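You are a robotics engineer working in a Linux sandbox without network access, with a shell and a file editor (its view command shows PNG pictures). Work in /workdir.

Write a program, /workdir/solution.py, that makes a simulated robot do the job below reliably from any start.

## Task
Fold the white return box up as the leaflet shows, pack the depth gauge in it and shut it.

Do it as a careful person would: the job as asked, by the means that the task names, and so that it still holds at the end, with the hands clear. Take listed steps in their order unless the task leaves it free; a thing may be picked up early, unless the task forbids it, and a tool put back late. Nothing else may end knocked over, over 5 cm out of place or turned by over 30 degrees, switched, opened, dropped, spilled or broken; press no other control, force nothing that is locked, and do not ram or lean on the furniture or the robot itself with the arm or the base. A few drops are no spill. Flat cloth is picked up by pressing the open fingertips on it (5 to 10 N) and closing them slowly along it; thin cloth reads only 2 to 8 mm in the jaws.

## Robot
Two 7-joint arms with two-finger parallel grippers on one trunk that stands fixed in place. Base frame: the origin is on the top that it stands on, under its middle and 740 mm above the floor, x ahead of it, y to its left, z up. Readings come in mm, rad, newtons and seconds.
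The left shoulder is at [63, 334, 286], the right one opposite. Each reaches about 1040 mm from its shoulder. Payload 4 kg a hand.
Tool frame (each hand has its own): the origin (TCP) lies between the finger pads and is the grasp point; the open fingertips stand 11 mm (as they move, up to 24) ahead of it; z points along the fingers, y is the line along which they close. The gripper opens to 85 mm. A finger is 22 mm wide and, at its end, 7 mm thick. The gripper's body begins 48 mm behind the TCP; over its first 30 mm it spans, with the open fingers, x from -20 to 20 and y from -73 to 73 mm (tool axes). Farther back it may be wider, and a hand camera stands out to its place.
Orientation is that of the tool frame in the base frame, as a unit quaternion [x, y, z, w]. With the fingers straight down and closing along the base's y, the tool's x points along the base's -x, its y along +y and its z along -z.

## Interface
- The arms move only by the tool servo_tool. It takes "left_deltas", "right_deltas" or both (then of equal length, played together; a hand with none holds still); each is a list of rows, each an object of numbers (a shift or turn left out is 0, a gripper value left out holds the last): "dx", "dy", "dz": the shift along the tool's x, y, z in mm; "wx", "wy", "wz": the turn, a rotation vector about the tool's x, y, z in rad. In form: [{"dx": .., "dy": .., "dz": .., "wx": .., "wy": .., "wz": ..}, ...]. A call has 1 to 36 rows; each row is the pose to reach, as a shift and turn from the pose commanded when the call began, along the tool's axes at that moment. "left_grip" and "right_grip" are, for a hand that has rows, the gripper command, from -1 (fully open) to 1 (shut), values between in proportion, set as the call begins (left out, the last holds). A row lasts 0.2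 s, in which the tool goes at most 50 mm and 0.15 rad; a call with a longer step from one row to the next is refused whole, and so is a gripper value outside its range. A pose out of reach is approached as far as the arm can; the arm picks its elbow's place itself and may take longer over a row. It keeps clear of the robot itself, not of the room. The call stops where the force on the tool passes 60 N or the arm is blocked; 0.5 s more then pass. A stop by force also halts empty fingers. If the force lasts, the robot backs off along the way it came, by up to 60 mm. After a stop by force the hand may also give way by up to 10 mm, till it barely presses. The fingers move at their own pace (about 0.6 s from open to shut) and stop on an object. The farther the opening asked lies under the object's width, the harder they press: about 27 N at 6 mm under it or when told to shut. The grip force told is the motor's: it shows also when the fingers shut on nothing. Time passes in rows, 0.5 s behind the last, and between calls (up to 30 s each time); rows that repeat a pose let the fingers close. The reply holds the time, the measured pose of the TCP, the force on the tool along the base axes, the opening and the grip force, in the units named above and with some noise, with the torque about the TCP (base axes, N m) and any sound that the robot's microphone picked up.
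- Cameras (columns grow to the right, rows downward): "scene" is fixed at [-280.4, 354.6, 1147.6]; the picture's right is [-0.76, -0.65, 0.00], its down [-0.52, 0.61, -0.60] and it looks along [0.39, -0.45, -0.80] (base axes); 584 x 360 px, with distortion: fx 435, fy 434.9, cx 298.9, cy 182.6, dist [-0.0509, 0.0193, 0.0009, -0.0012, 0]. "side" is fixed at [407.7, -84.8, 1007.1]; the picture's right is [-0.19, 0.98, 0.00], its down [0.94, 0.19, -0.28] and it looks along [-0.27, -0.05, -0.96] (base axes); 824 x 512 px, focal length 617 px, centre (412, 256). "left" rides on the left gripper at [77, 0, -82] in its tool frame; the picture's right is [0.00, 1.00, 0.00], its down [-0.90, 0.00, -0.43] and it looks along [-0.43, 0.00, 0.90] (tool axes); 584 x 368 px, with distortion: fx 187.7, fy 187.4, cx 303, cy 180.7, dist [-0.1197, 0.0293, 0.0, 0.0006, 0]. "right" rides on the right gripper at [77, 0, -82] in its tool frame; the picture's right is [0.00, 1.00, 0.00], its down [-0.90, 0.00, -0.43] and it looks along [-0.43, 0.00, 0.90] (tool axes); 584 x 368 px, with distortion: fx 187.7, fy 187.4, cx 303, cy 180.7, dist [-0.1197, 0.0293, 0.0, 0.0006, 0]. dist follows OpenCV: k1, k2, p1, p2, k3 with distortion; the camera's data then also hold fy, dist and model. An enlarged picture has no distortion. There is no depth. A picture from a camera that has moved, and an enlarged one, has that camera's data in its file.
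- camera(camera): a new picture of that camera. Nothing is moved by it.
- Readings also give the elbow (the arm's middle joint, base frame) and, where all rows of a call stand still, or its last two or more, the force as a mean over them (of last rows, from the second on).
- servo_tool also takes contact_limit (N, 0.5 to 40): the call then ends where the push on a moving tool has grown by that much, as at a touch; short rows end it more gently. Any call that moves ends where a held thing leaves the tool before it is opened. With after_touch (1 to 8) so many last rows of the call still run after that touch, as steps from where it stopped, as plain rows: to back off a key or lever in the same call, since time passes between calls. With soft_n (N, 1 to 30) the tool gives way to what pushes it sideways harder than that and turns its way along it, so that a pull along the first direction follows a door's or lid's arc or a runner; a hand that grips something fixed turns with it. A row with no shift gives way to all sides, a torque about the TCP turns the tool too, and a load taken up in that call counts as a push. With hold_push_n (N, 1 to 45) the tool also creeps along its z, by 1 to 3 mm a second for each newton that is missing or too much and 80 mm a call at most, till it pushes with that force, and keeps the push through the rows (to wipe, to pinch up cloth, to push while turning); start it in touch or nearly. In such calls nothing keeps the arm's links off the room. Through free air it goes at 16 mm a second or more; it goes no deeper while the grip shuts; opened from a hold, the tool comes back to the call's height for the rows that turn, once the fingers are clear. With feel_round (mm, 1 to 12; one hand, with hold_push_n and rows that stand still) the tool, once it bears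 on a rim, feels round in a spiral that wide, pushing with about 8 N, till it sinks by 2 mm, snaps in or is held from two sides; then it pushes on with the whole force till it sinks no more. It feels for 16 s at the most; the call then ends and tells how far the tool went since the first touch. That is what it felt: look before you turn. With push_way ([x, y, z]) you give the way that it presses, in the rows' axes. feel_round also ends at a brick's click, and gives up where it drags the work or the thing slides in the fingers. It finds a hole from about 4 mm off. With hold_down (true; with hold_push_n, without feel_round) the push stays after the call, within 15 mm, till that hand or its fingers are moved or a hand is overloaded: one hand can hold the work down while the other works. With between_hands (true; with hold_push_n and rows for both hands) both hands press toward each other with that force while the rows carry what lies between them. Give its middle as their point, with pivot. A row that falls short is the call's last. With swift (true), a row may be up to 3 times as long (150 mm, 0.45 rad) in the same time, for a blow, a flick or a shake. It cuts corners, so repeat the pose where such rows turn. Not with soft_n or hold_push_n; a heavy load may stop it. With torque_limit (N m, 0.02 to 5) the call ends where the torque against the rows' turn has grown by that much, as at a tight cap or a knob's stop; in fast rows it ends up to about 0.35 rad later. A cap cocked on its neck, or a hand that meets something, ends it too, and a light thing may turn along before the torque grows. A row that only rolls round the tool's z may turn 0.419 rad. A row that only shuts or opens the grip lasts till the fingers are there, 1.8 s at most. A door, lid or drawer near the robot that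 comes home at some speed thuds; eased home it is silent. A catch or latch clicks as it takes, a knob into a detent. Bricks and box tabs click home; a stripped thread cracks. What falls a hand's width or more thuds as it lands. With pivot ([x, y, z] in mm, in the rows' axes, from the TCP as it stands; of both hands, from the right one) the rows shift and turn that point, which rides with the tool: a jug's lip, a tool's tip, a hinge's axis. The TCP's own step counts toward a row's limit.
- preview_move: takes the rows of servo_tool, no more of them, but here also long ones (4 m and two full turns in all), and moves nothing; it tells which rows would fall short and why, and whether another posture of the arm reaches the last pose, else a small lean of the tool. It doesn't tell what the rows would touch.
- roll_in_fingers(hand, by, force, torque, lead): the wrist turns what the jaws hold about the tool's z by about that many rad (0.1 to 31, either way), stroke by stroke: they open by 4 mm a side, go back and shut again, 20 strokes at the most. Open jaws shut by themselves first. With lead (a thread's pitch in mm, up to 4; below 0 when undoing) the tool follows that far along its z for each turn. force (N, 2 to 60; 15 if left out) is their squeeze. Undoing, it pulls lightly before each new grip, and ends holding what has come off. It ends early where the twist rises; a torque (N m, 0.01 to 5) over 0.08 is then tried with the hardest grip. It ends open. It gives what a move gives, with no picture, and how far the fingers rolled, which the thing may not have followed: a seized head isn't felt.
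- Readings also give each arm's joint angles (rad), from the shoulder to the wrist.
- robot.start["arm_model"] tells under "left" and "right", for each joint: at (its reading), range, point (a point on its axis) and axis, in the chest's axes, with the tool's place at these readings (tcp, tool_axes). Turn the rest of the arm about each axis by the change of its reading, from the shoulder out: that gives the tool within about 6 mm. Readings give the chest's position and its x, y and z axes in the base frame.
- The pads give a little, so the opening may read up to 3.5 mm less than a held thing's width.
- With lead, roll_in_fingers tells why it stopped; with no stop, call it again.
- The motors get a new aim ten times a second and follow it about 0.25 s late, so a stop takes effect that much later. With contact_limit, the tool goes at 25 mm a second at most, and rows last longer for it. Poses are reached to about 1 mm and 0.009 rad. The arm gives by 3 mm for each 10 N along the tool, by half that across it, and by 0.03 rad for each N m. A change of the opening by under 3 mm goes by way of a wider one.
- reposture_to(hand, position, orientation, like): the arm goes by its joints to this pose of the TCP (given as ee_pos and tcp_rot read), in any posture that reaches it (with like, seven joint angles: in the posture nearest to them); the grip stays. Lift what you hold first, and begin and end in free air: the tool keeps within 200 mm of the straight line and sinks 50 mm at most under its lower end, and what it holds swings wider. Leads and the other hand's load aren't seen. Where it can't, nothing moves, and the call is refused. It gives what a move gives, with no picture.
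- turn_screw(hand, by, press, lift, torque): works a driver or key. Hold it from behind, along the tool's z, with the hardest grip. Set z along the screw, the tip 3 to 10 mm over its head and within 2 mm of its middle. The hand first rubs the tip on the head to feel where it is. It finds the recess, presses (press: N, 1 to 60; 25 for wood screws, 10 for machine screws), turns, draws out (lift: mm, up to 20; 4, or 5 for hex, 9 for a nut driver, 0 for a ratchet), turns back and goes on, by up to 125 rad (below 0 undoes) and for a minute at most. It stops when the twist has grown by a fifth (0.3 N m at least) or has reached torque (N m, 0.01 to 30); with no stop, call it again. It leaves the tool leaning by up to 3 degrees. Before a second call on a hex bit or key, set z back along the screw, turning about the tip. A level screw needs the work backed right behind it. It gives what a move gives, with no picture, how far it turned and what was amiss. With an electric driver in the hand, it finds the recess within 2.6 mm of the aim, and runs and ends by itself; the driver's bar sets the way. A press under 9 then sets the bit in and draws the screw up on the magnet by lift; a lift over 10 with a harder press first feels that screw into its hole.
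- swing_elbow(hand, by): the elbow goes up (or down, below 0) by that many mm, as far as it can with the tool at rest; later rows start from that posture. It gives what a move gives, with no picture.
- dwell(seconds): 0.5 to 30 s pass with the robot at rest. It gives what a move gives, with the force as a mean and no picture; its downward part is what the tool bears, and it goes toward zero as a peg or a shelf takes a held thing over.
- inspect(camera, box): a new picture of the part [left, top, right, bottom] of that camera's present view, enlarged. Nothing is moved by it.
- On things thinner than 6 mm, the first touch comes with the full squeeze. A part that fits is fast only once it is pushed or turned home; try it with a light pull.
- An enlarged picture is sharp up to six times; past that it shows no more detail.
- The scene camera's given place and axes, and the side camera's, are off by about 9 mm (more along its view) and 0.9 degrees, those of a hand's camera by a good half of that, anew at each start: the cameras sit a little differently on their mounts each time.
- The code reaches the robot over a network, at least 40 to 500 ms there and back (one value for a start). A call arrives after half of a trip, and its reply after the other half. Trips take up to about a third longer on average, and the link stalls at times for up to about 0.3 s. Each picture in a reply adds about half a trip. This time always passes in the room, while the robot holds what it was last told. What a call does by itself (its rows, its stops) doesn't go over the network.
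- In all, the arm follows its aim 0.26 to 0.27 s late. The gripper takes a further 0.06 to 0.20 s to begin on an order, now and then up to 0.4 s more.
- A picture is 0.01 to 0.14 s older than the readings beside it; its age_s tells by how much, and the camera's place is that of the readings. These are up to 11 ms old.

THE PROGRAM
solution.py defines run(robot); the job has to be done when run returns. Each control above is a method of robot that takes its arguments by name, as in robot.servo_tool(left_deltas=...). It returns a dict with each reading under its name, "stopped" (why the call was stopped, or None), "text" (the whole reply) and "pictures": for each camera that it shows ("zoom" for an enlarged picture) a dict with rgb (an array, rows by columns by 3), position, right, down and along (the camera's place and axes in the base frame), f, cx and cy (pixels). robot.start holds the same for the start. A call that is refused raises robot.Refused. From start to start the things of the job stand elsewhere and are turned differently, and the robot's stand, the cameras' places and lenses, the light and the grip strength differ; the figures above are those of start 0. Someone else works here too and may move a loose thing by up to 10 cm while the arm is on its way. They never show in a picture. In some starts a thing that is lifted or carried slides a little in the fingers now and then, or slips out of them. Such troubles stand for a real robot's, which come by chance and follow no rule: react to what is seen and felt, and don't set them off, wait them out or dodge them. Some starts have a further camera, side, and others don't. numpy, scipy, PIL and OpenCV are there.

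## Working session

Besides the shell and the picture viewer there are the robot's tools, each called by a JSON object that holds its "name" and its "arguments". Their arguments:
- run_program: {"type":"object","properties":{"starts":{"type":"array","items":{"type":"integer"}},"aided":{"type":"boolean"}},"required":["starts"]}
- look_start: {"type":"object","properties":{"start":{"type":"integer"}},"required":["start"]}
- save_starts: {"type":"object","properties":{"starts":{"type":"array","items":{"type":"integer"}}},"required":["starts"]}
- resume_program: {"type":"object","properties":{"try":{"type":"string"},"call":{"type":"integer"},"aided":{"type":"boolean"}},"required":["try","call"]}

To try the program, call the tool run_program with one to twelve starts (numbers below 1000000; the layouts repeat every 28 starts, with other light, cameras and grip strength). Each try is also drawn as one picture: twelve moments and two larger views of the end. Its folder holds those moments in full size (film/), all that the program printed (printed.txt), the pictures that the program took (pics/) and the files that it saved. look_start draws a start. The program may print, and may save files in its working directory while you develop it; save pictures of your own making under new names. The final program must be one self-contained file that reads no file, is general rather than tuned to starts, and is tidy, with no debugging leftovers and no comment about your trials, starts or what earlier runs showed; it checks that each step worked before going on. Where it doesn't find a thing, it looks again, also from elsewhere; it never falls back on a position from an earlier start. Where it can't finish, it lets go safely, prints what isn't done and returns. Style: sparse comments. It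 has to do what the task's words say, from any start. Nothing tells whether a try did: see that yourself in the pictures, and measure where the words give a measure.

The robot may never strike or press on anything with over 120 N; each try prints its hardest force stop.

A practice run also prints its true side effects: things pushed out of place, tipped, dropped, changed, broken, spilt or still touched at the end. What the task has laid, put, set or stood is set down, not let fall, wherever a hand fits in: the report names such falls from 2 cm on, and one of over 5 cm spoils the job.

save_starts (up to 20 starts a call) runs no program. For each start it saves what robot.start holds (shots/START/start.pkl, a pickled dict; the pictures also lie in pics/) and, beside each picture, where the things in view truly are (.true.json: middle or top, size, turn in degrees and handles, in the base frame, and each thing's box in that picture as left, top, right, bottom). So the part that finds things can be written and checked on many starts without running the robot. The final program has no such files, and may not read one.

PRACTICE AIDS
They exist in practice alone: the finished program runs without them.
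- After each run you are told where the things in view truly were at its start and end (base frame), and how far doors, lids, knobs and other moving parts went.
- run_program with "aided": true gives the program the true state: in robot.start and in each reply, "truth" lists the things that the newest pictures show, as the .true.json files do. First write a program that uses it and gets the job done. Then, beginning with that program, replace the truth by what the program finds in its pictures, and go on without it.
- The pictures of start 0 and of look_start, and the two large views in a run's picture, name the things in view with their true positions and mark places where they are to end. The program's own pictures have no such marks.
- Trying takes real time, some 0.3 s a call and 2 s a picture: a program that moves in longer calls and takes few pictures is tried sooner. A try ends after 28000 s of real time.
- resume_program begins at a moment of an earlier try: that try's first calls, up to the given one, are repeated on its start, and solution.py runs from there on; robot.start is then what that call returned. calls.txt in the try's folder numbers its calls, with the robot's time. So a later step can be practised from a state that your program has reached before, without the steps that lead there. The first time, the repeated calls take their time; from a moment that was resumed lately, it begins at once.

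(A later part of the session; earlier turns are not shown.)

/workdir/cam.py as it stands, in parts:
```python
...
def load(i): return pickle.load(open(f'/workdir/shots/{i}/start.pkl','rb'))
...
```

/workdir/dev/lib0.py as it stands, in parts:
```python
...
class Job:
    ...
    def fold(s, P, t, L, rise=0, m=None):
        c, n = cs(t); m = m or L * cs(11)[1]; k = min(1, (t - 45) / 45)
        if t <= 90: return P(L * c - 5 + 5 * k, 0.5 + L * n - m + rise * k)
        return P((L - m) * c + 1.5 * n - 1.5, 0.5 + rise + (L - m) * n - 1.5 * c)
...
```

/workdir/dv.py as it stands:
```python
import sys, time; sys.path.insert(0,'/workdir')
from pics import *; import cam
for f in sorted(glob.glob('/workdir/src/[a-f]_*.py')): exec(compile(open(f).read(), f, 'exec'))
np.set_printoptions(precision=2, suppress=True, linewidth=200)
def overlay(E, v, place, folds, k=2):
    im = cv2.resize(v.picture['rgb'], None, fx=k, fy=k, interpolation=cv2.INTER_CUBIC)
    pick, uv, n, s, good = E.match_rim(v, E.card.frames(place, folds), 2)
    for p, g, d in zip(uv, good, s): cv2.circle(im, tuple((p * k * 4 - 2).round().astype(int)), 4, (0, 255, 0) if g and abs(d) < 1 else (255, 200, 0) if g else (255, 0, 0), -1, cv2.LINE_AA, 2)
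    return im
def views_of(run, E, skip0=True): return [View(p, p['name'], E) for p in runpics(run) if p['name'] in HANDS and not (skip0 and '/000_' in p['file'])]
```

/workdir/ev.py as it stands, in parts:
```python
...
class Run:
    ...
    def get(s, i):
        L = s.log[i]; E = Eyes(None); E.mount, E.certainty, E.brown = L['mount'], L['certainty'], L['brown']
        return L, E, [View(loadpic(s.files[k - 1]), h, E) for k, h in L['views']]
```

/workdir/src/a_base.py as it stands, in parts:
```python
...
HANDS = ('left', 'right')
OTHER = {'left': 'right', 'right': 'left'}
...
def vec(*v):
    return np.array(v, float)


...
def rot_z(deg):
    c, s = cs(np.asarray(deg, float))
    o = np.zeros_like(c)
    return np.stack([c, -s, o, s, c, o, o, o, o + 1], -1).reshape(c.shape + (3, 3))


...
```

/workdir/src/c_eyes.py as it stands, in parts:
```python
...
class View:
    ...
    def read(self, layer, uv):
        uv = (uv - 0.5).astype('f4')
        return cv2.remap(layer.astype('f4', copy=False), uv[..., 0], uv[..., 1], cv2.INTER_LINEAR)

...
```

```bash
cd /workdir && diff src_bak5/e_steps.py src/e_steps.py | head -90; for r in runs/07[0-5]_*; do echo $r $(grep -c '^4 TOP' $r/printed.txt) $(grep '^4 TOP' $r/printed.txt | head -1) $(grep -o ' top [0-9]*/[-0-9]* *$' $r/printed.txt | head -3 | tr '\n' ' '); done
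```

```text
21a22,24
>     def margin(self, places):
>         return np.inf
> 
36c39
<         self.panel, self.hinge, self.heading = next(iter(leaves)), vec(*hinge), heading
---
>         self.hinge, self.heading = vec(*hinge), heading
37a41
>         self.felt = False
51c55
<         """Push against the edge and rise, so that friction takes the edge along."""
---
>         """Push against the edge and rise, so that friction takes the edge along; an edge that is up gives way."""
60a65,66
>             if push() < 7:
>                 return
70,71c76
<         if job.angle(self.panel) < 15:
<             self.prise(job, h)
---
>         self.prise(job, h)
73a79
>         self.felt = norm(job.push(h)) > 1.6
74a81,85
>         if not self.felt:
>             raise Setback('the finger lost the edge')
> 
>     def done(self, job):
>         return self.felt and super().done(job)
81c92
<         super().__init__('crease of the top', {'top': (74, 48)}, (0, -TOP_Y), -90, INNER_END - TOP_Y, 148, holders,
---
>         super().__init__('crease of the top', {'top': (75, 48)}, (0, -TOP_Y), -90, INNER_END - TOP_Y, 148, holders,
164,167c175,178
< def behind_lid(x, angle, opening=0, gap=0):
<     """The fingers behind the lid's far edge, where that stands at the angle above the back wall's hinge."""
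<     (c, s), far = cs(angle), FLAP_Y - HALF_Y + CARD / 2
<     return tip_at((x, HALF_Y + far * c + gap, far * s - 23.5), tool(90), (-11, 0, finger_reach(opening)))
---
> def behind_lid(x, back, lid, opening=0, gap=0, along=84):
>     """The fingers against the lid's far edge while it leans back, and on its face once it leans forward."""
>     face, edge = (lid_point(x, a, -1.5, back, lid) for a in (along, along + 30))
>     return tip_at((x, max(face[1], edge[1]) + gap, min(face[2], edge[2] - 23.5)), tool(90), (-11, 0, finger_reach(opening)))
170,172c181
< def lid_rise(job):
<     edge = lid_point(0, FLAP_Y - LID_Y, 0, job.angle('back'), job.angle('lid'))
<     return bearing(edge[1:] - (HALF_Y, 0))
---
> PREBEND = False
176c185
<     """The lid is lifted by a wing, which bends the back wall's hinge."""
---
>     """The lid is lifted by a wing, which creases its hinge."""
181c190
<         super().__init__('lid off the table', {'back': (23, 13), 'lid': (0, -90)}, [
---
>         super().__init__('lid off the table', {'back': (2, -90), 'lid': (31, 16)} if PREBEND else {'back': (24, 13), 'lid': (0, -90)}, [
186,187c195,196
<         c, s = cs(angle)
<         return finger((sx * 78, HALF_Y + 88.5 * c - 10.5 * s, 1.5 + 88.5 * s + 10.5 * c), 90, (0, 35 - angle))
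---
>         back, lid = (angle / 10, angle * 1.04) if PREBEND else (angle, 0)
>         return finger(lid_point(sx * 78, 49, 10.5, back, lid), 90, (0, 35 - back - lid))
202,207c211,213
<         work = [behind_lid(0, 25, gap=15), behind_lid(0, 60), self.pose(35)]
<         super().__init__('back wall', {'back': (46, 36), 'lid': (14, -10)},
<                          [Stance(work, hold) for hold in holds((0, -66, 41), -90, 33, (0, 20, -20))])
< 
<     def pose(self, lid):
<         return tip_at(lid_point(0, 84, -1.5, 90, lid), tool(90), (-11, 0, 24))
---
>         work = [behind_lid(0, 20, 5, gap=15), behind_lid(0, 50, 30), behind_lid(0, 90, 46)] + [behind_lid(0, 92, 33, along=12)] * PREBEND
>         super().__init__('back wall', {'back': (47, 36), 'lid': (33 if PREBEND else 22, -10)},
>                          [Stance(work, hold) for hold in holds((0, -66, 41), -90, 33, (0, 20, -20))], [(0, -97)])
210,214c216,226
<         rise = lid_rise(job)
<         job.lower(h, behind_lid(0, rise, gap=15))
<         job.go(h, [behind_lid(0, t) for t in np.linspace(rise, 90, 16)], step=10)
<         job.go(h, [self.pose(t) for t in (10, 20, 30, 35)], step=6, hold=6)
<         job.go(h, [self.pose(10), behind_lid(0, 80), behind_lid(0, 65), behind_lid(0, 50, gap=10)], step=12)
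---
>         start = job.angle('back'), job.angle('lid')
>         job.lower(h, behind_lid(0, *start, gap=15))
>         if PREBEND:
>             job.go(h, [behind_lid(0, *a) for a in np.linspace(start, (66, 42), 14)], step=10)
>             down = [behind_lid(0, 66 + 26 * t, 42 - 9 * t, along=84 - 72 * t) for t in np.linspace(0, 1, 6)]
>             job.go(h, down, step=6, hold=6)
>             job.go(h, down[::-1] + [behind_lid(0, 45, 33), behind_lid(0, 40, 30, gap=10)], step=12)
>             return
runs/070_start20 1 4 TOP t401 337,24,0 r3 r29 top 77/75
runs/071_start20 1 4 TOP t401 337,24,0 r3 r29 top 79/77
runs/072_start0 1 4 TOP t578 296,-36,156 l1 r8 top 76/74
runs/072_start10 1 4 TOP t433 300,-29,29 r5 r19 top 78/76
runs/072_start12 1 4 TOP t472 263,-138,180 l1 r27 top 79/78 top 69/68
runs/072_start14 2 4 TOP t460 324,-460,350 r4 r29 top 7/8 top 66/76
runs/072_start15 1 4 TOP t511 106,174,116 r3 r8
runs/072_start18 2 4 TOP t450 275,-129,171 l1 r16 top 10/11 top 79/75
runs/072_start22 1 4 TOP t676 239,-457,-10 r3 r15 top 68/75 top 65/66
runs/072_start27 2 4 TOP t563 276,40,10 r5 r24 top 15/14 top 66/75
runs/072_start3 1 4 TOP t564 262,-121,180 l1 r28 top 76/75
runs/072_start6 1 4 TOP t381 343,-423,-30 r4 r17 top 76/75 top 68/68
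runs/072_start7 2 4 TOP t546 404,-423,-20 r4 r27 top 7/8 top 65/74 top 69/70
runs/072_start8 1 4 TOP t515 364,-384,-20 r4 r29 top 71/74
runs/073_start10 0 top 82/7
runs/074_start1 1 4 TOP t716 322,-0,180 l0 r18 top 78/78
runs/074_start11 1 4 TOP t541 324,-423,-20 r4 r25 top 76/75 top 68/66
runs/074_start13 2 4 TOP t648 263,162,-0 r5 r26 top 8/10 top 74/74
runs/074_start16 2 4 TOP t498 303,478,-170 l2 r25 top 10/11 top 74/76 top 71/70
runs/074_start17 2 4 TOP t547 262,-121,180 l1 r28 top 13/14 top 76/76 top 74/71
runs/074_start19 2 4 TOP t450 314,-10,15 r3 r14 top 7/10 top 77/74
runs/074_start2 2 4 TOP t434 399,105,-56 r3 r20 top 12/13 top 74/74
runs/074_start20 2 4 TOP t369 439,142,72 l1 r8 top 8/6 top 66/76
runs/074_start25 1 4 TOP t689 222,400,370 r3 r19 top 77/74
runs/074_start4 1 4 TOP t470 263,59,161 l1 r26 top 79/74
runs/074_start5 2 4 TOP t404 341,97,170 l0 r30 top 13/14 top 77/76
runs/074_start9 1 4 TOP t559 283,-19,190 l0 r22 top 80/77
runs/075_start11 2 4 TOP t527 324,-424,320 r4 r20 top 7/12 top 76/75 top 74/69
runs/075_start16 1 4 TOP t483 303,479,-169 l2 r25 top 64/76 top 71/69
runs/075_start17 1 4 TOP t548 263,-122,180 l1 r26 top 78/76 top 74/72
runs/075_start20 2 4 TOP t415 383,119,170 l0 r30 top 12/14 top 78/75
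runs/075_start25 2 4 TOP t686 223,399,370 r3 r19 top 15/13 top 67/74
runs/075_start27 1 4 TOP t477 276,-20,10 r5 r25 top 76/75
runs/075_start3 2 4 TOP t548 262,-159,-180 l1 r28 top 13/12 top 77/74
runs/075_start4 2 4 TOP t495 262,-119,180 l1 r30 top 11/12 top 75/77
runs/075_start6 1 4 TOP t387 321,-402,-30 r4 r17 top 75/75 top 70/69
runs/075_start7 4 4 TOP t479 366,-400,330 r4 r29 top 2/0 top 2/-0 top 2/0
runs/075_start8 4 4 TOP t551 341,-381,-30 r4 r26 top 0/-0 top 0/-0 top 0/-0
runs/075_start9 0
```

```bash
cd /workdir && cat ev.py; cat > e22.py <<'EOF'
"""python3 e22.py GLOB STEPNAME: the prise moves of each try of a fold."""
exec(open('/workdir/ev.py').read())
import glob, os
I = lambda v: ','.join('%.0f' % x for x in v)
for d in sorted(glob.glob('runs/' + sys.argv[1])):
    run = os.path.basename(d)
    try: log = pickle.load(open(d + '/log.pkl', 'rb')); M = pickle.load(open(d + '/moves.pkl', 'rb'))
    except Exception: continue
    hinge = sys.argv[2]
    for k, L in enumerate(log):
        u = L.get('usual') or {}
        if u and list(u)[0] == hinge and (k == 0 or not log[k - 1].get('usual')) and log[k-1]['truth'][0] is not None:
            tp = log[k - 1]['truth'][0]; B = rot_z(tp[2]).T; out = []
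            ms = [m for m in M if 'left_ee_pos' in m and log[k - 1]['time'] < m['time'] <= L['time']]
            pr = [m for m in ms if m['by'][-1] == 'prise']
            if not pr: continue
            h = min(HANDS, key=lambda h: abs(pr[0][h + '_contact_force'][2])); g = OTHER[h]
            F = lambda m, h: B @ vec(*m.get(h + '_mean force', m[h + '_contact_force']))
            T = lambda m, h: B @ (vec(*m[h + '_ee_pos']) + Rotation.from_quat(m[h + '_tcp_rot']).as_matrix()[:, 2] * 24 - tp * vec(1, 1, 0))
            print(run, h[0], 'hold', I(F(pr[0], g)), 'moved', I(T(pr[-2], g) - T(ms[0], g))[:-2], '|', ' | '.join('%s F %s' % (I(T(m, h)[1:]), I(F(m, h)[1:])) for m in pr[-3:-1]), '->', {n: round(L['truth'][1][n]) for n in ('front', 'top', 'inner')})
EOF
python3 e22.py '07[2-5]*' top
```

```text
exec(open('/workdir/dv.py').read())
import pickle
short = lambda n: ''.join(w[0] for w in n.split()) if ' ' in n else n[:3]
class Run:
    def __init__(s, run):
        s.run = run; s.log = pickle.load(open(f'/workdir/runs/{run}/log.pkl', 'rb'))
        s.files = [f for f in sorted(glob.glob(f'/workdir/runs/{run}/pics/*.png')) if '/000_' not in f]
    def get(s, i):
        L = s.log[i]; E = Eyes(None); E.mount, E.certainty, E.brown = L['mount'], L['certainty'], L['brown']
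        return L, E, [View(loadpic(s.files[k - 1]), h, E) for k, h in L['views']]
072_start0 l hold 1,2,32 moved 0,1 | -154,-0 F -17,5 | -145,25 F -14,5 -> {'front': 1, 'top': 74, 'inner': 4}
072_start10 r hold -1,3,29 moved 1,2, | -155,0 F -15,1 | -148,25 F -15,4 -> {'front': 1, 'top': 76, 'inner': 2}
072_start12 l hold 0,0,31 moved 0,2 | -155,0 F -14,10 | -149,22 F -17,4 -> {'front': 1, 'top': 78, 'inner': 2}
072_start14 r hold -2,4,17 moved 2,3, | -153,1 F -14,1 | -147,26 F -13,3 -> {'front': 0, 'top': 8, 'inner': -1}
072_start14 r hold -2,4,18 moved 1,2, | -154,1 F -14,1 | -143,25 F -9,3 -> {'front': 5, 'top': 76, 'inner': 2}
072_start15 r hold 2,2,33 moved -1,2, | -154,3 F -13,0 | -147,28 F -12,4 -> {'front': 0, 'top': 9, 'inner': 71}
072_start18 l hold -0,1,32 moved 0,2, | -154,0 F -15,6 | -148,23 F -15,4 -> {'front': 0, 'top': 11, 'inner': -1}
072_start18 l hold 1,-1,28 moved -0,1, | -154,0 F -15,5 | -143,23 F -8,3 -> {'front': 2, 'top': 75, 'inner': 2}
072_start22 r hold -2,3,17 moved 1,3, | -153,0 F -14,0 | -145,26 F -14,4 -> {'front': 1, 'top': 75, 'inner': 2}
072_start27 r hold -0,1,31 moved -0,2, | -154,0 F -15,4 | -148,23 F -16,4 -> {'front': 0, 'top': 14, 'inner': -2}
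072_start27 r hold -1,1,33 moved 0,1, | -154,0 F -17,6 | -142,23 F -6,2 -> {'front': 3, 'top': 75, 'inner': 2}
072_start3 l hold -0,2,34 moved 0,1 | -155,0 F -16,5 | -147,24 F -15,4 -> {'front': 1, 'top': 75, 'inner': 2}
072_start6 r hold -3,2,18 moved 3,5 | -152,0 F -13,1 | -145,26 F -15,4 -> {'front': 1, 'top': 75, 'inner': 2}
072_start7 r hold -3,3,16 moved 2,4, | -151,2 F -14,-0 | -145,26 F -12,3 -> {'front': 0, 'top': 8, 'inner': -2}
072_start7 r hold -3,3,16 moved 3,4 | -152,2 F -15,1 | -142,26 F -8,3 -> {'front': 3, 'top': 74, 'inner': 1}
072_start8 r hold -4,3,19 moved 3,5, | -152,0 F -15,0 | -145,25 F -13,4 -> {'front': 1, 'top': 74, 'inner': 2}
074_start1 l hold 2,3,30 moved -0,2, | -155,0 F -16,7 | -148,22 F -16,4 -> {'front': 1, 'top': 78, 'inner': 2}
074_start11 r hold -2,5,18 moved 1,3 | -153,1 F -15,0 | -145,27 F -13,4 -> {'front': 1, 'top': 75, 'inner': 2}
074_start13 r hold -0,0,30 moved 0,2, | -154,1 F -14,5 | -148,23 F -15,4 -> {'front': 0, 'top': 10, 'inner': -2}
074_start13 r hold -1,1,34 moved 0,1 | -155,0 F -16,8 | -145,23 F -9,4 -> {'front': 4, 'top': 74, 'inner': 2}
074_start16 l hold 2,4,18 moved -1,2, | -154,1 F -14,0 | -147,28 F -12,4 -> {'front': 0, 'top': 11, 'inner': -1}
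074_start16 l hold 2,4,18 moved -1,2, | -153,2 F -14,3 | -141,27 F -7,3 -> {'front': 6, 'top': 76, 'inner': 2}
074_start17 l hold 1,1,31 moved -0,1, | -155,0 F -14,6 | -149,23 F -14,3 -> {'front': 0, 'top': 14, 'inner': -2}
074_start17 l hold -1,2,31 moved 0,0 | -154,0 F -14,8 | -142,23 F -6,2 -> {'front': 5, 'top': 76, 'inner': 2}
074_start19 r hold -1,3,31 moved -0,1, | -155,1 F -15,0 | -148,25 F -15,5 -> {'front': 0, 'top': 10, 'inner': -2}
074_start19 r hold -2,1,31 moved 0,1, | -154,1 F -15,2 | -144,26 F -7,2 -> {'front': 1, 'top': 74, 'inner': 2}
074_start2 r hold -4,-2,28 moved 1,4, | -152,0 F -14,5 | -147,23 F -13,3 -> {'front': 0, 'top': 13, 'inner': -2}
074_start2 r hold -4,-1,27 moved 1,3, | -152,0 F -15,6 | -140,24 F -7,3 -> {'front': 2, 'top': 74, 'inner': 2}
074_start20 l hold -4,2,22 moved 2,5, | -152,3 F -13,-0 | -145,28 F -11,3 -> {'front': 0, 'top': 6, 'inner': -2}
074_start20 r hold -2,0,28 moved 0,3 | -153,-0 F -15,5 | -145,23 F -11,4 -> {'front': 6, 'top': 76, 'inner': 2}
074_start25 r hold 0,0,32 moved 0,2 | -154,0 F -16,8 | -150,20 F -16,3 -> {'front': 1, 'top': 74, 'inner': 3}
074_start4 l hold 0,4,29 moved -0,1 | -156,0 F -16,2 | -147,25 F -14,4 -> {'front': 1, 'top': 74, 'inner': 3}
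074_start5 l hold 1,4,29 moved 0,1 | -155,0 F -15,2 | -148,25 F -14,4 -> {'front': 1, 'top': 14, 'inner': -1}
074_start5 l hold 1,4,31 moved -0,0 | -154,-0 F -16,5 | -142,25 F -5,2 -> {'front': 4, 'top': 76, 'inner': 2}
074_start9 l hold 1,1,34 moved 0,1, | -155,-0 F -16,11 | -149,22 F -15,4 -> {'front': 1, 'top': 77, 'inner': 2}
075_start11 r hold -3,2,16 moved 3,7 | -148,1 F -14,0 | -141,26 F -15,5 -> {'front': 0, 'top': 12, 'inner': -1}
075_start11 r hold -4,2,19 moved 3,5, | -150,0 F -14,2 | -140,24 F -6,3 -> {'front': 1, 'top': 75, 'inner': 2}
075_start16 l hold 2,3,16 moved -1,3, | -152,1 F -15,0 | -145,27 F -14,4 -> {'front': 1, 'top': 76, 'inner': 2}
075_start17 l hold 0,2,33 moved 0,2, | -155,0 F -15,3 | -148,24 F -15,4 -> {'front': 1, 'top': 76, 'inner': 2}
075_start20 l hold 1,3,27 moved -0,1, | -155,0 F -14,1 | -148,26 F -15,4 -> {'front': 0, 'top': 14, 'inner': -2}
075_start20 l hold 2,5,28 moved -0,0 | -154,1 F -14,3 | -142,25 F -6,2 -> {'front': 4, 'top': 75, 'inner': 2}
075_start25 r hold -2,1,32 moved 0,2, | -155,1 F -15,8 | -149,23 F -15,4 -> {'front': 0, 'top': 13, 'inner': 0}
075_start25 r hold 1,1,34 moved -0,1, | -153,0 F -15,6 | -141,24 F -6,2 -> {'front': 4, 'top': 74, 'inner': 3}
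075_start27 r hold 1,1,31 moved -0,2, | -154,-0 F -16,2 | -146,26 F -14,4 -> {'front': 1, 'top': 75, 'inner': 2}
075_start3 l hold -1,1,33 moved 0,1, | -155,-0 F -16,5 | -149,23 F -15,4 -> {'front': 0, 'top': 12, 'inner': -2}
075_start3 l hold -1,0,30 moved 0,1, | -154,0 F -15,5 | -142,24 F -8,3 -> {'front': 2, 'top': 74, 'inner': 2}
075_start4 l hold 0,-1,33 moved -0,2, | -154,0 F -15,3 | -148,24 F -15,4 -> {'front': 0, 'top': 12, 'inner': -2}
075_start4 l hold -0,2,30 moved 0,1, | -154,0 F -15,7 | -143,23 F -8,3 -> {'front': 5, 'top': 77, 'inner': 1}
075_start6 r hold -3,3,18 moved 2,5, | -152,0 F -14,2 | -144,26 F -14,4 -> {'front': 1, 'top': 75, 'inner': 2}
075_start7 r hold -4,2,19 moved 4,6, | -151,1 F -14,0 | -144,26 F -14,4 -> {'front': 0, 'top': 0, 'inner': 0}
075_start7 r hold -4,2,18 moved 3,6 | -150,1 F -13,0 | -143,26 F -14,4 -> {'front': 0, 'top': 0, 'inner': 0}
075_start7 r hold -2,3,16 moved 2,6, | -152,0 F -13,5 | -144,25 F -15,4 -> {'front': 0, 'top': 0, 'inner': 0}
075_start7 r hold -3,2,17 moved 3,6, | -150,0 F -14,1 | -144,24 F -14,4 -> {'front': 0, 'top': 0, 'inner': 0}
075_start8 r hold -4,3,19 moved 2,4 | -154,-0 F -15,7 | -147,24 F -14,3 -> {'front': 0, 'top': 0, 'inner': 0}
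075_start8 r hold -4,1,19 moved 3,6, | -150,0 F -14,3 | -144,24 F -14,4 -> {'front': 0, 'top': 0, 'inner': 0}
075_start8 r hold -3,3,20 moved 2,4 | -153,1 F -14,-0 | -146,26 F -12,3 -> {'front': 0, 'top': 0, 'inner': 0}
075_start8 r hold -4,2,17 moved 3,6 | -150,0 F -14,0 | -143,25 F -15,4 -> {'front': 0, 'top': 0, 'inner': 0}
```

```bash
cd /workdir && python3 mb.py 075_start9 13 18 2>&1 | cut -c1-170; python3 - <<'EOF'
exec(open('/workdir/ev.py').read())
s = pickle.load(open('runs/075_start9/state_01.pkl','rb'))
print({k:(v if np.size(v)<20 else np.shape(v)) for k,v in s['table'].items()})
EOF
sed -n '/^class Table/,$p' src/c_eyes.py
```

```text
129 lower l -45,1,43 o0 F -0,1,1 | r 140,-2,193 o0 F -1,-0,0  
130 lower l -45,0,11 o0 F -0,-0,-0 | r 140,-2,193 o0 F 0,0,-0  
131 press l -45,0,7 o0 F 1,-4,22 | r 140,-2,193 o0 F 0,0,0  
132 press l -45,0,7 o0 F 2,-1,32 | r 140,-2,193 o0 F -0,-0,0  
135 lower l -45,0,7 o0 F 2,-1,33 | r 136,3,34 o0 F -0,-0,0  
136 lower l -45,0,7 o0 F 2,-1,32 | r 136,3,5 o0 F -0,-0,-0  
137 prise l -45,0,7 o0 F 2,-0,32 | r 132,0,-0 o0 F 5,2,2  
138 prise l -45,0,7 o0 F 1,-1,31 | r 132,0,0 o0 F 11,1,2  
139 prise l -46,0,7 o0 F 1,-0,32 | r 131,-0,0 o0 F 14,1,4  
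140 prise l -47,-0,7 o0 F -0,-1,32 | r 130,-1,0 o0 F 15,2,4  
141 prise l -50,0,7 o0 F -3,-0,32 | r 126,1,19 o0 F 16,0,0  
142 prise l -50,0,7 o0 F -3,-1,31 | r 139,-1,2 o0 F 0,1,-0  
143 act l -49,0,7 o0 F -3,-1,31 | r 61,0,11 o0 F 0,-0,-0  
144 act l -49,0,7 o0 F -3,0,31 | r 139,-1,22 o0 F -0,0,1  
145 rise l -42,-3,194 o0 F 0,0,1 | r 139,0,219 o0 F 0,0,1  
148 travel l -49,3,192 o0 F -0,-0,0 | r 135,0,192 o0 F 0,-0,0  
151 lower l -48,-1,42 o0 F 0,-0,0 | r 135,0,192 o0 F 0,-0,0  
152 lower l -48,0,12 o0 F -0,-0,0 | r 135,0,192 o0 F 0,-0,0  
153 press l -48,1,7 o0 F 4,-4,26 | r 135,0,192 o0 F 0,0,0  
154 press l -48,1,7 o0 F 2,1,29 | r 135,0,192 o0 F 0,0,0  
157 lower l -48,1,7 o0 F 2,1,29 | r 132,2,35 o0 F -0,-1,0  
158 lower l -48,1,7 o0 F 2,1,30 | r 136,-1,6 o0 F 0,-0,-0  
159 prise l -48,1,7 o0 F 2,1,29 | r 128,2,0 o0 F 7,-0,4  
160 prise l -48,1,7 o0 F 2,0,30 | r 128,2,0 o0 F 12,0,4  
161 prise l -49,1,7 o0 F 1,0,29 | r 127,2,0 o0 F 13,1,5  
162 prise l -50,1,7 o0 F -0,-0,29 | r 127,2,0 o0 F 14,1,4  
163 prise l -53,1,7 o0 F -4,0,28 | r 123,3,17 o0 F 15,1,1  
164 prise l -53,1,7 o0 F -5,-0,27 | r 135,3,-0 o0 F 0,0,0  
165 act l -61,1,4 o0 F -15,1,19 | r 71,0,13 o0 F 19,1,8  
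166 act l -61,1,4 o0 F -16,1,19 | r 133,0,20 o0 F 0,0,0  
167 rise l -45,-1,192 o0 F 0,0,0 | r 135,1,218 o0 F -0,0,1  
0,0 0 {'inn': 0, 'top': 0, 'fro': 0, 'bac': 0, 'rw': 1, 'lid': 0, 'fla': 0, 'lw': 1}
0,0 0 {'inn': 0, 'top': 0, 'fro': 0, 'bac': 0, 'rw': 1, 'lid': 0, 'fla': 0, 'lw': 1}
-3,0 0 {'inn': 0, 'top': 0, 'fro': 0, 'bac': 0, 'rw': 1, 'lid': 0, 'fla': 0, 'lw': 1}
-3,0 0 {'inn': 0, 'top': 0, 'fro': 0, 'bac': 0, 'rw': 1, 'lid': 0, 'fla': 0, 'lw': 1}
-3,0 0 {'inn': 0, 'top': 0, 'fro': 0, 'bac': 0, 'rw': 1, 'lid': 0, 'fla': 0, 'lw': 1}
-17,-1 0 {'inn': 0, 'top': 0, 'fro': 0, 'bac': 0, 'rw': 1, 'lid': 0, 'fla': 0, 'lw': 1}
{'normals': array([[-1., -0.],
       [ 0., -1.],
       [ 1.,  0.],
       [-0.,  1.]]), 'limits': array([ 350., 1020.,  370.,  550.]), 'distance': (221, 221), 'overhang': array([ 50, 100, 600, 100]), 'depth': (221, 221)}
class Table:
    """The table's top as a rectangle, with the things on it that are not part of the job."""
    CELL, HALF, TALL = 10, 1100, 280

    def __init__(self, views, covered, feet):
        grid = ground((0, 0), (self.HALF, self.HALF), self.CELL)
        xy = grid[..., :2]
        free = np.max([v.plan(v.wood, grid) for v in views], 0) > 0.5
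        known = norm(xy[..., None, :] - feet).min(-1) < FOOT + 15
        known[self.cells(covered)] = True
        free |= ndimage.binary_dilation(known, iterations=2)
        parts, _ = ndimage.label(ndimage.binary_opening(free, iterations=3))
        top = xy[parts == np.bincount(parts[parts > 0]).argmax()]
        top = top + np.random.default_rng(0).uniform(-.5, .5, top.shape) * self.CELL
        bins = np.arange(-1.5 * self.HALF, 1.5 * self.HALF, self.CELL)
        counts = lambda turn: np.array([np.histogram(a, bins)[0] for a in (top @ rot_z(turn)[:2, :2]).T])
        turn = max(np.arange(0, 90, 0.5), key=lambda t: np.sum((counts(t)[:, 2:] - counts(t)[:, :-2]) ** 2.0))
        low, high = np.array([bins[np.flatnonzero(c > 0.2 * c.max())[[0, -1]] + (0, 1)] for c in counts(turn)]).T
        axes = rot_z(turn)[:2, :2].T
        self.normals, self.limits = np.r_[-axes, axes], np.r_[-low, high]
        inside = self.limits - xy @ self.normals.T
        things = ndimage.binary_opening((inside.min(-1) > 0) & ~free, np.ones((5, 5)))
        distance, nearest = ndimage.distance_transform_edt(~things, return_indices=True)
        self.distance = (distance - 0.5) * self.CELL
        # A wall may stand close behind the side that the things are on.
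        long_sides = np.tile(high - low == min(high - low), 2)
        crowd = np.sum(inside[things & (norm(xy - vec(200, 0)) < 700)] < 250, 0)
        rear = np.argmax(crowd * long_sides)
        self.overhang = np.where(np.arange(4) == rear, 50, np.where(long_sides, 600, 100))
        # The leaflet leans back from its front edge.
        parts, count = ndimage.label(things)
        fronts = np.r_[0, ndimage.maximum(inside[..., rear], parts, np.arange(count) + 1)]
        self.depth = fronts[parts[tuple(nearest)]] - inside[..., rear] + 15

    def cells(self, points):
        index = np.round((points[..., :2] + self.HALF) / self.CELL).astype(int).clip(0, 2 * self.HALF // self.CELL)
        return index[..., 0], index[..., 1]

    def inside(self, points):
        return (self.limits - points[..., :2] @ self.normals.T).min(-1)

    def clearance(self, points):
        cells, z = self.cells(points), points[..., 2]
        beside = np.maximum(self.distance[cells], np.maximum(z - self.TALL, 0.42 * z - 0.91 * self.depth[cells]))
        return np.minimum(beside, (self.limits + self.overhang - points[..., :2] @ self.normals.T).min(-1))
```

View /workdir/runs/075_start9/film.png

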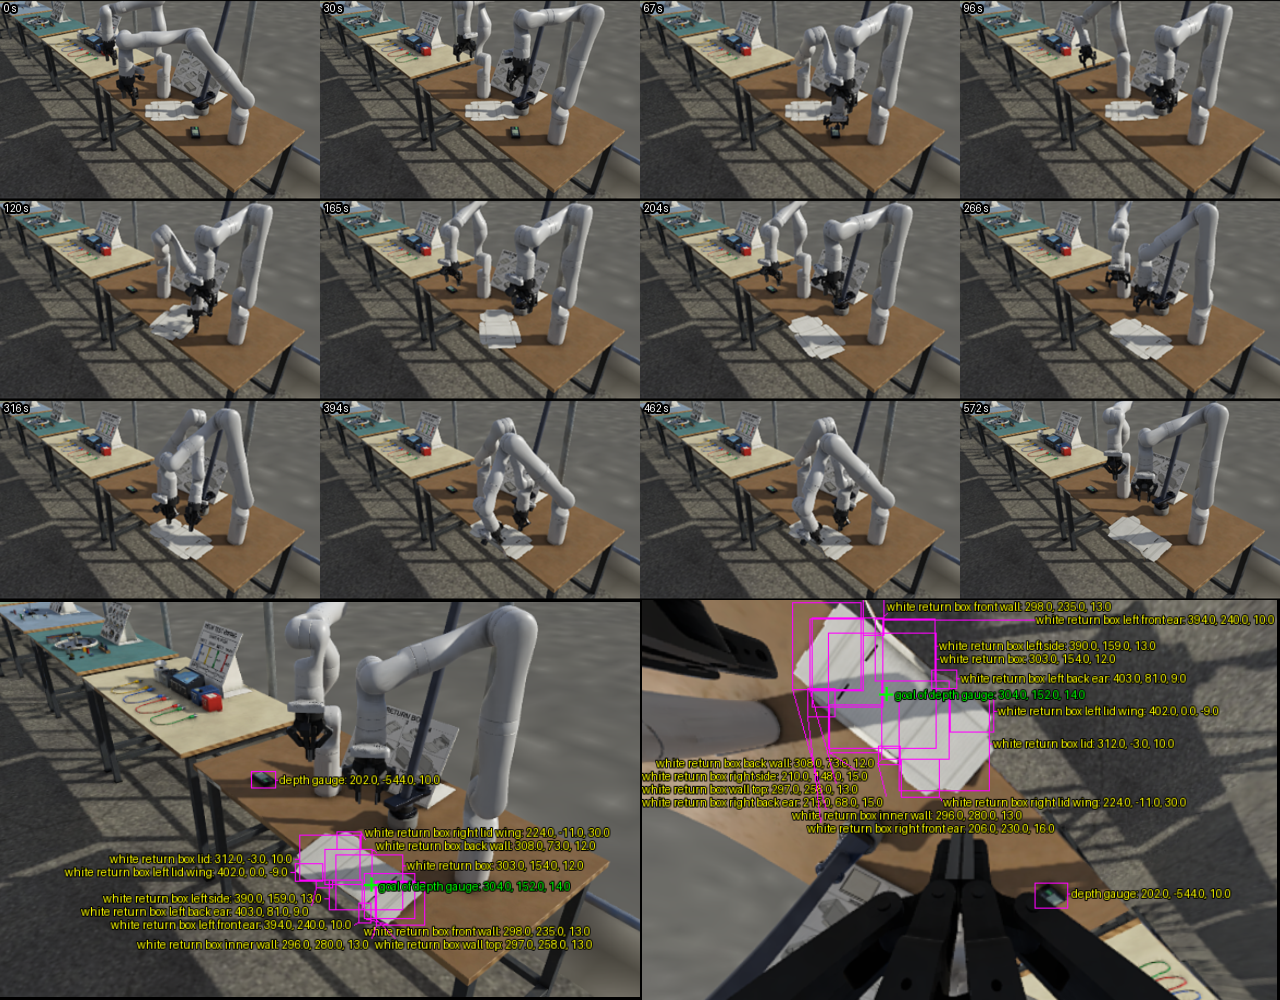

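```bash
cd /workdir && python3 - <<'EOF'
import pickle
for r in ('075_start16','075_start4'):
    L=pickle.load(open(f'runs/{r}/log.pkl','rb'))
    print(r,[(i,round(l['time']),l['near']) for i,l in enumerate(L)][-16:])
EOF
python3 mb.py 075_start16 54 56 2>&1 | cut -c1-170; echo;  python3 mb.py 075_start4 63 65 2>&1 | cut -c1-170
```

```text
075_start16 [(44, 879, False), (45, 889, True), (46, 918, False), (47, 927, False), (48, 937, True), (49, 960, False), (50, 970, False), (51, 980, True), (52, 1005, False), (53, 1040, False), (54, 1057, False), (55, 1112, True), (56, 1124, False), (57, 1157, False), (58, 1187, False), (59, 1216, False)]
075_start4 [(56, 1201, False), (57, 1221, False), (58, 1234, True), (59, 1266, False), (60, 1312, False), (61, 1322, True), (62, 1340, False), (63, 1385, False), (64, 1418, True), (65, 1429, False), (66, 1459, False), (67, 1459, False), (68, 1475, False), (69, 1523, False), (70, 1523, False), (71, 1539, False)]
399 travel l 34,-57,193 o36 F -0,-0,-0 | r 178,-500,221 o0 F 0,-0,0  
400 travel l -202,-297,203 o80 F -0,-0,0 | r 178,-500,221 o0 F 0,0,-0  
401 lift_elbow l -202,-297,203 o80 F -0,-0,0 | r 178,-500,221 o0 F -0,0,1  
402 home l -201,-296,303 o80 F -0,-0,-1 | r 178,-498,292 o0 F 0,-1,-0  
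403 home l -202,-297,369 o80 F -0,0,0 | r 179,-498,357 o0 F 1,-0,-0  
404 straighten l -202,-297,368 o80 F -0,0,0 | r 264,-521,366 o0 F 1,-0,0  
405 straighten l 114,-108,378 o80 F 1,0,-1 | r 264,-521,366 o0 F -1,-0,0  
406 travel l -202,-293,202 o80 F -0,-0,-0 | r 264,-521,366 o0 F -0,0,-0  
407 pick_gauge l -202,-296,205 o80 F 0,-0,0 | r 264,-521,366 o0 F 0,0,0  
409 pick_gauge l -202,-291,99 o80 F 0,-0,-1 | r 264,-521,366 o0 F 0,0,-0  
411 pick_gauge l -201,-291,43 o80 F -1,-0,-0 | r 264,-521,366 o0 F 0,-0,0  
412 pick_gauge l -201,-293,14 o80 F 0,1,-1 | r 264,-521,366 o0 F -0,-0,0  
413 pick_gauge l -200,-290,7 o52 F -0,-0,0 | r 264,-521,366 o0 F 0,0,-0  
414 bear l -200,-291,18 o52 F -0,-0,-1 | r 264,-521,366 o0 F 0,0,0  
415 bear l -19,-217,19 o52 F 0,0,0 | r 264,-521,366 o0 F -0,-0,0  
416 bear l -4,-146,19 o52 F -0,-1,3 | r 264,-521,366 o0 F 0,0,-0  
419 bear l -5,-5,56 o52 F -0,0,-1 | r 264,-521,366 o0 F -0,0,0  
420 set_down l -4,-5,45 o52 F -1,0,2 | r 264,-521,366 o0 F -0,-0,-0 row 5 (left hand): the force on the tool changed  
421 set_down l -4,-5,47 o67 F -0,-0,0 | r 264,-521,366 o0 F -0,0,-0  
422 rise l -3,-6,198 o67 F -0,-0,0 | r 264,-521,366 o0 F -0,0,0  
0,0 0 {'lw': 58, 'lid': 22, 'bac': 47, 'fla': 71, 'rw': 57, 'fro': 89, 'top': 82, 'inn': 97}
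0,0 0 {'lw': 58, 'lid': 22, 'bac': 47, 'fla': 71, 'rw': 57, 'fro': 89, 'top': 82, 'inn': 97}
-18,89 2 {'lw': 58, 'lid': 21, 'bac': 45, 'fla': 71, 'rw': 57, 'fro': 89, 'top': 82, 'inn': 97}

493 travel l 49,192,335 o0 F 0,-0,-0 | r 89,-681,205 o80 F 0,-0,0  
494 lift_elbow l 49,192,335 o0 F -1,0,-0 | r 89,-681,205 o80 F 0,-0,1  
495 pick_gauge l 49,192,335 o0 F -0,-0,-0 | r 87,-681,204 o80 F -0,0,-0  
497 pick_gauge l 49,192,335 o0 F 0,0,-0 | r 88,-683,101 o80 F 0,-1,-1  
499 pick_gauge l 49,192,335 o0 F -1,0,-1 | r 92,-680,41 o80 F 0,-0,0  
500 pick_gauge l 49,192,335 o0 F 1,-0,-0 | r 91,-679,11 o80 F 0,0,-0  
501 pick_gauge l 49,192,335 o0 F 0,0,0 | r 91,-677,4 o52 F -0,0,1  
502 bear l 49,192,335 o0 F -0,-0,-0 | r 91,-678,15 o52 F -0,0,-1  
503 bear l 49,192,335 o0 F 0,-0,-0 | r 105,-469,17 o52 F 0,-0,6  
504 bear l 49,192,335 o0 F 0,-0,0 | r 6,-144,19 o52 F 0,0,-1  
507 bear l 49,192,335 o0 F 0,0,0 | r -4,-3,55 o52 F 0,0,-1  
508 set_down l 49,192,335 o0 F -0,0,1 | r -4,-2,45 o52 F -1,1,0 row 5 (right hand): the force on the tool changed 
509 set_down l 49,192,335 o0 F -0,-0,-0 | r -3,-3,47 o66 F -0,0,0  
510 rise l 49,192,335 o0 F -0,-0,-0 | r -3,-2,198 o66 F -0,-0,1  
0,0 0 {'inn': 93, 'top': 86, 'fro': 89, 'bac': 1, 'lw': 8, 'lid': 76, 'rw': 8, 'fla': 70}
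0,0 0 {'inn': 93, 'top': 86, 'fro': 89, 'bac': 1, 'lw': 8, 'lid': 76, 'rw': 8, 'fla': 70}
1,91 0 {'inn': 93, 'top': 86, 'fro': 89, 'bac': 0, 'lw': 8, 'lid': 74, 'rw': 8, 'fla': 70}
```

View /workdir/runs/075_start16/film.png

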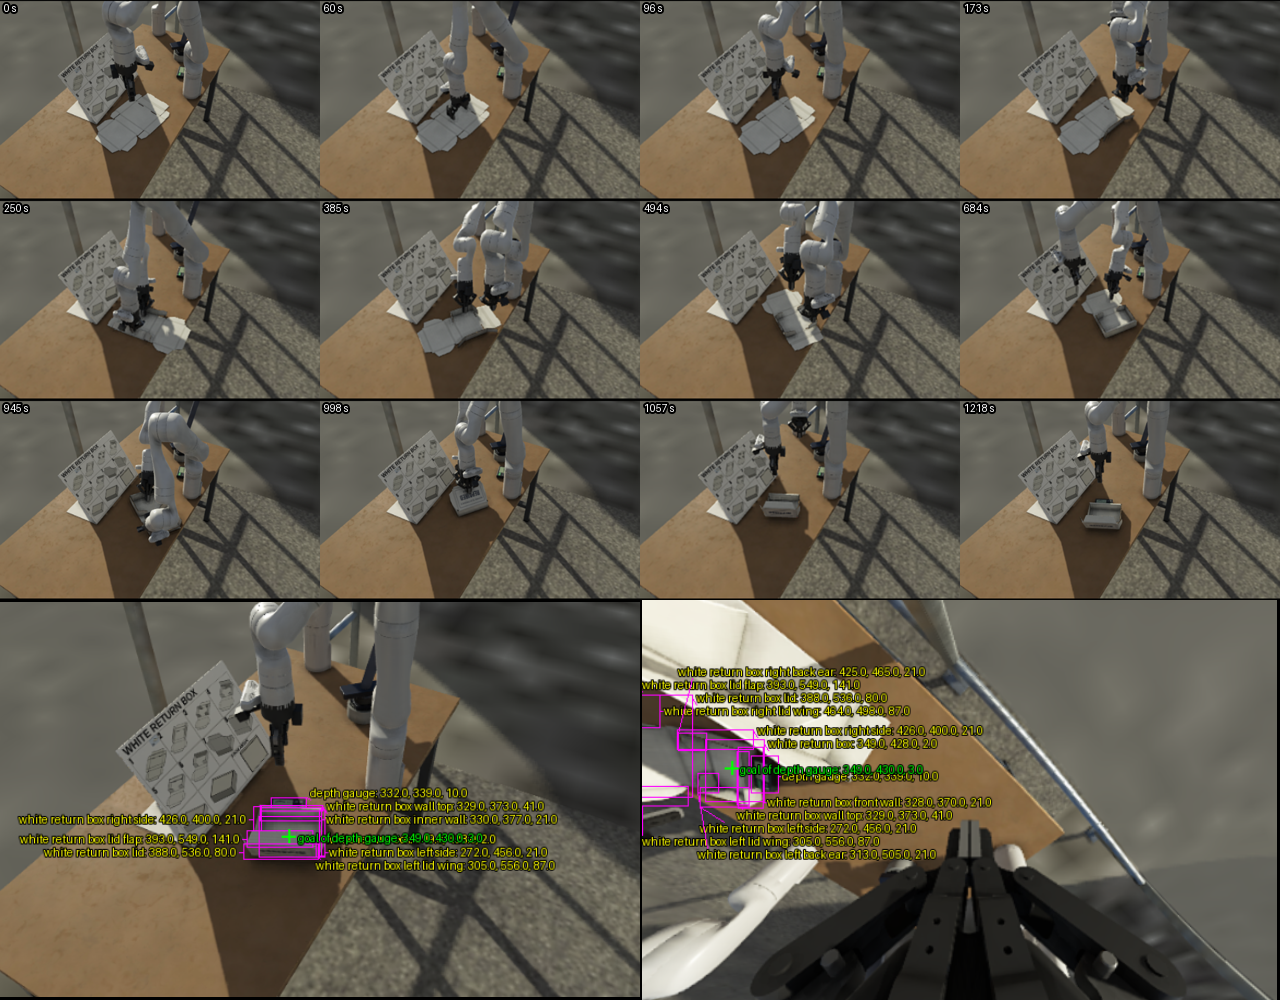

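```bash
cd /workdir && cat > e23.py <<'EOF'
exec(open('/workdir/ev.py').read())
import glob, os
for d in sorted(glob.glob('runs/' + sys.argv[1])):
    try: M = pickle.load(open(d + '/moves.pkl', 'rb'))
    except Exception: continue
    out = []
    for m in M:
        if 'left_ee_pos' in m and m['by'][-1] in ('bear', 'set_down'):
            h = min(HANDS, key=lambda h: m[h + '_ee_pos'][2])
            if m[h + '_opening'] > 60: out.append('//'); continue
            out.append('%s%.0f:%.1f%s%s' % ('S' * (m['by'][-1] == 'set_down'), m[h + '_ee_pos'][2], m.get(h + '_mean force', m[h + '_contact_force'])[2], '' if abs(m[h + '_opening'] - 52) < 1.5 else ' o%.0f' % m[h + '_opening'], '!' if m['stopped'] else ''))
    print(os.path.basename(d), *out)
EOF
python3 e23.py '07[2-5]*'
```

```text
072_start0 35:-0.9 35:-1.1 36:-1.1 35:-0.8 34:-1.1 S24:-0.4! // 34:-1.0 36:-0.8 73:-1.0 S27:0.8 //
072_start10 36:-0.7 36:-1.1 36:-1.0 36:-1.1 S25:-0.5 // 37:-1.0 36:-1.2 34:-0.7 72:-1.1 S28:0.3 //
072_start12 32:-0.8 32:-1.3 32:-1.1 32:-1.2 S21:2.5 // 33:-0.9 34:-0.9 32:-0.9 34:-1.0 35:-1.1 S23:3.6 // 36:-1.1 34:-1.0 35:-1.3 74:-1.2 S27:2.6 //
072_start14 35:-0.8 34:-1.0 34:-1.0 33:-1.0 33:-0.9 32:-1.1 S23:5.6 // 35:-1.3 34:-0.9 36:-1.1 72:-0.8 S26:0.7 //
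072_start15 34:-1.3 70:-1.6 34:-0.8 33:-0.9 34:-1.1 34:-1.3 S22:1.4! //
072_start18 37:-0.7 38:-1.4 38:-1.2 S26:-1.0 // 36:-0.9 35:-0.9 35:-1.3 72:-1.0 S26:-0.3 //
072_start22 37:-1.0 37:-1.2 36:-1.0 35:-1.3 35:-1.2 S25:0.7! // 38:-0.9 76:-1.4 38:-0.6 39:-0.7 S30:4.1 // 40:-1.1 38:-1.3 39:-1.0 77:-1.0 S32:-1.4 //
072_start27 35:-1.3 35:-1.3 34:-1.1 32:-1.3 32:-0.8 S24:1.1! // 37:-1.3 37:-1.1 37:-1.4 74:-1.1 S28:1.3 //
072_start3 36:-1.2 35:-1.1 35:-1.7 34:-1.1 34:-1.0 33:-1.1 S24:4.4 // 37:-0.9 37:-1.0 36:-0.7 74:-1.0 S28:0.1 //
072_start6 35:-1.0 36:-1.2 35:-0.9 36:-1.0 36:-1.0 S24:-0.9 // 33:-1.2 33:-1.0 70:-1.1 S24:-1.3 //
072_start7 40:-0.8 41:5.3 41:2.9 41:5.1 S41:1.7! // 36:-0.8 37:-0.7 37:-1.3 S24:-0.4 // 32:-1.1 33:-1.3 34:-1.2 71:-1.2 S30:-1.2! //
072_start8 38:-0.8 38:-0.7 40:-0.7 40:0.8 41:-0.1 S41:1.5! // 34:-1.0 34:-1.2 33:-1.1 33:0.0 72:-1.5 S25:1.7 //
073_start10
074_start1 37:-1.2 37:-0.9 38:-0.7 38:-0.8 S26:-1.8 // 37:-0.7 36:-0.9 37:-0.7 75:-0.7 S31:-2.3 //
074_start11 34:-1.1 34:-1.1 35:-1.1 S23:-0.2 // 33:-1.0 34:-1.3 51:-1.0 32:-1.1 31:-1.2 S22:4.8 // 34:-1.1 34:-1.1 70:-0.8 S25:-0.5 //
074_start13 // 36:-0.8 36:-0.7 35:-0.9 S24:0.3 // 34:-1.2 34:-1.3 32:-2.3 32:-1.3 32:-1.3 S22:4.3 // 35:-1.6 35:-1.2 35:-1.4 71:-1.2 S27:4.2 //
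074_start16 37:-1.0 36:-0.8 37:-1.0 72:-1.5 S26:-0.5 //
074_start17 38:-1.2 38:-1.1 39:-0.9 39:-1.2 S28:-1.4 // 36:-0.6 37:-1.4 33:-1.6 71:-1.2 S28:1.3! //
074_start19 35:-1.0 36:-1.2 35:-1.1 38:-0.9 38:-1.0 S25:-1.0 // 36:-0.9 35:-1.2 36:-0.9 73:-1.0 S28:-2.0 //
074_start2 37:-1.1 38:-0.7 36:-1.1 36:-1.0 S26:1.2 // 37:-1.1 36:-1.1 36:-1.2 74:-0.9 S28:-1.5 //
074_start20 38:-1.1 38:-1.1 38:-1.0 38:-0.8 S26:-1.1 // 35:-0.9 36:-0.6 35:-1.1 34:-0.9 70:-1.2 S26:3.5 //
074_start25 36:-1.0 38:-1.0 38:-1.8 37:-1.1 36:-1.3 S24:1.3 // 34:-0.8 34:-1.0 35:-1.5 35:-1.2 73:-1.5 S26:-0.3 //
074_start4 36:-1.1 72:-0.9 35:-0.9 36:-1.0 36:-1.1 S25:1.9! // 35:-0.8 36:-1.1 36:-1.0 73:-1.0 S27:1.2 //
074_start5 40:-1.1 39:-1.0 40:-1.1 40:-1.2 S30:-0.9 // 36:-1.0 36:-1.3 74:-0.8 S28:2.4 //
074_start9 35:-0.9 36:-1.0 38:-1.0 36:-1.1 37:-1.4 S24:-0.9 // 36:-0.7 35:-1.0 35:-0.6 34:-1.7 35:-1.3 S25:-1.0 //
075_start11 34:-1.0 34:-0.9 34:-0.9 S23:0.8 // 33:-1.1 34:-0.5 69:-1.0 S24:-0.8 //
075_start16 37:-1.1 38:0.0 38:3.4 76:-0.9 S64:1.6! // // // //
075_start17 38:-0.9 38:-1.2 38:-1.4 38:-1.0 S26:-0.3 // 36:-1.1 36:-1.5 34:-1.0 70:-1.0 S27:5.2 //
075_start20 //
075_start25 36:-0.7 38:-1.3 37:-1.3 37:2.2 37:3.1 S34:0.6! // 38:-0.8 75:-0.7 38:-1.3 76:-0.6 38:-1.0 S27:0.4 // 39:-0.6 74:-1.3 36:-1.1 36:-1.2 38:-1.3 S30:4.0 //
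075_start27 32:-1.3 32:-1.0 33:-1.3 33:-1.0 S21:0.1 //
075_start3 36:-0.8 35:-1.1 35:-1.1 35:-0.8 S24:4.6 // 36:-1.0 36:-1.4 35:-1.1 72:-1.1 S27:0.0 //
075_start4 38:-1.0 76:-1.2 39:-1.0 40:-1.0 40:-1.0 S27:-1.9 // // 34:-0.8 36:6.1 39:-1.0 74:-1.0 S64:0.2! // // //
075_start6 35:-0.8 35:-1.2 34:-1.4 35:-0.9 35:-1.1 S23:-1.5 // 35:-1.1 34:-0.8 72:-1.4 S26:0.6 //
075_start7 40:-0.7 39:-1.2 40:-1.3 39:-1.2 S29:-2.3 //
075_start8 35:-0.8 36:-1.0 34:-1.0 38:-1.0 37:-1.3 S24:-0.9 //
075_start9 34:-0.9 34:-1.2 34:-1.1 31:-1.1 31:-1.2 S23:-0.3! //
```

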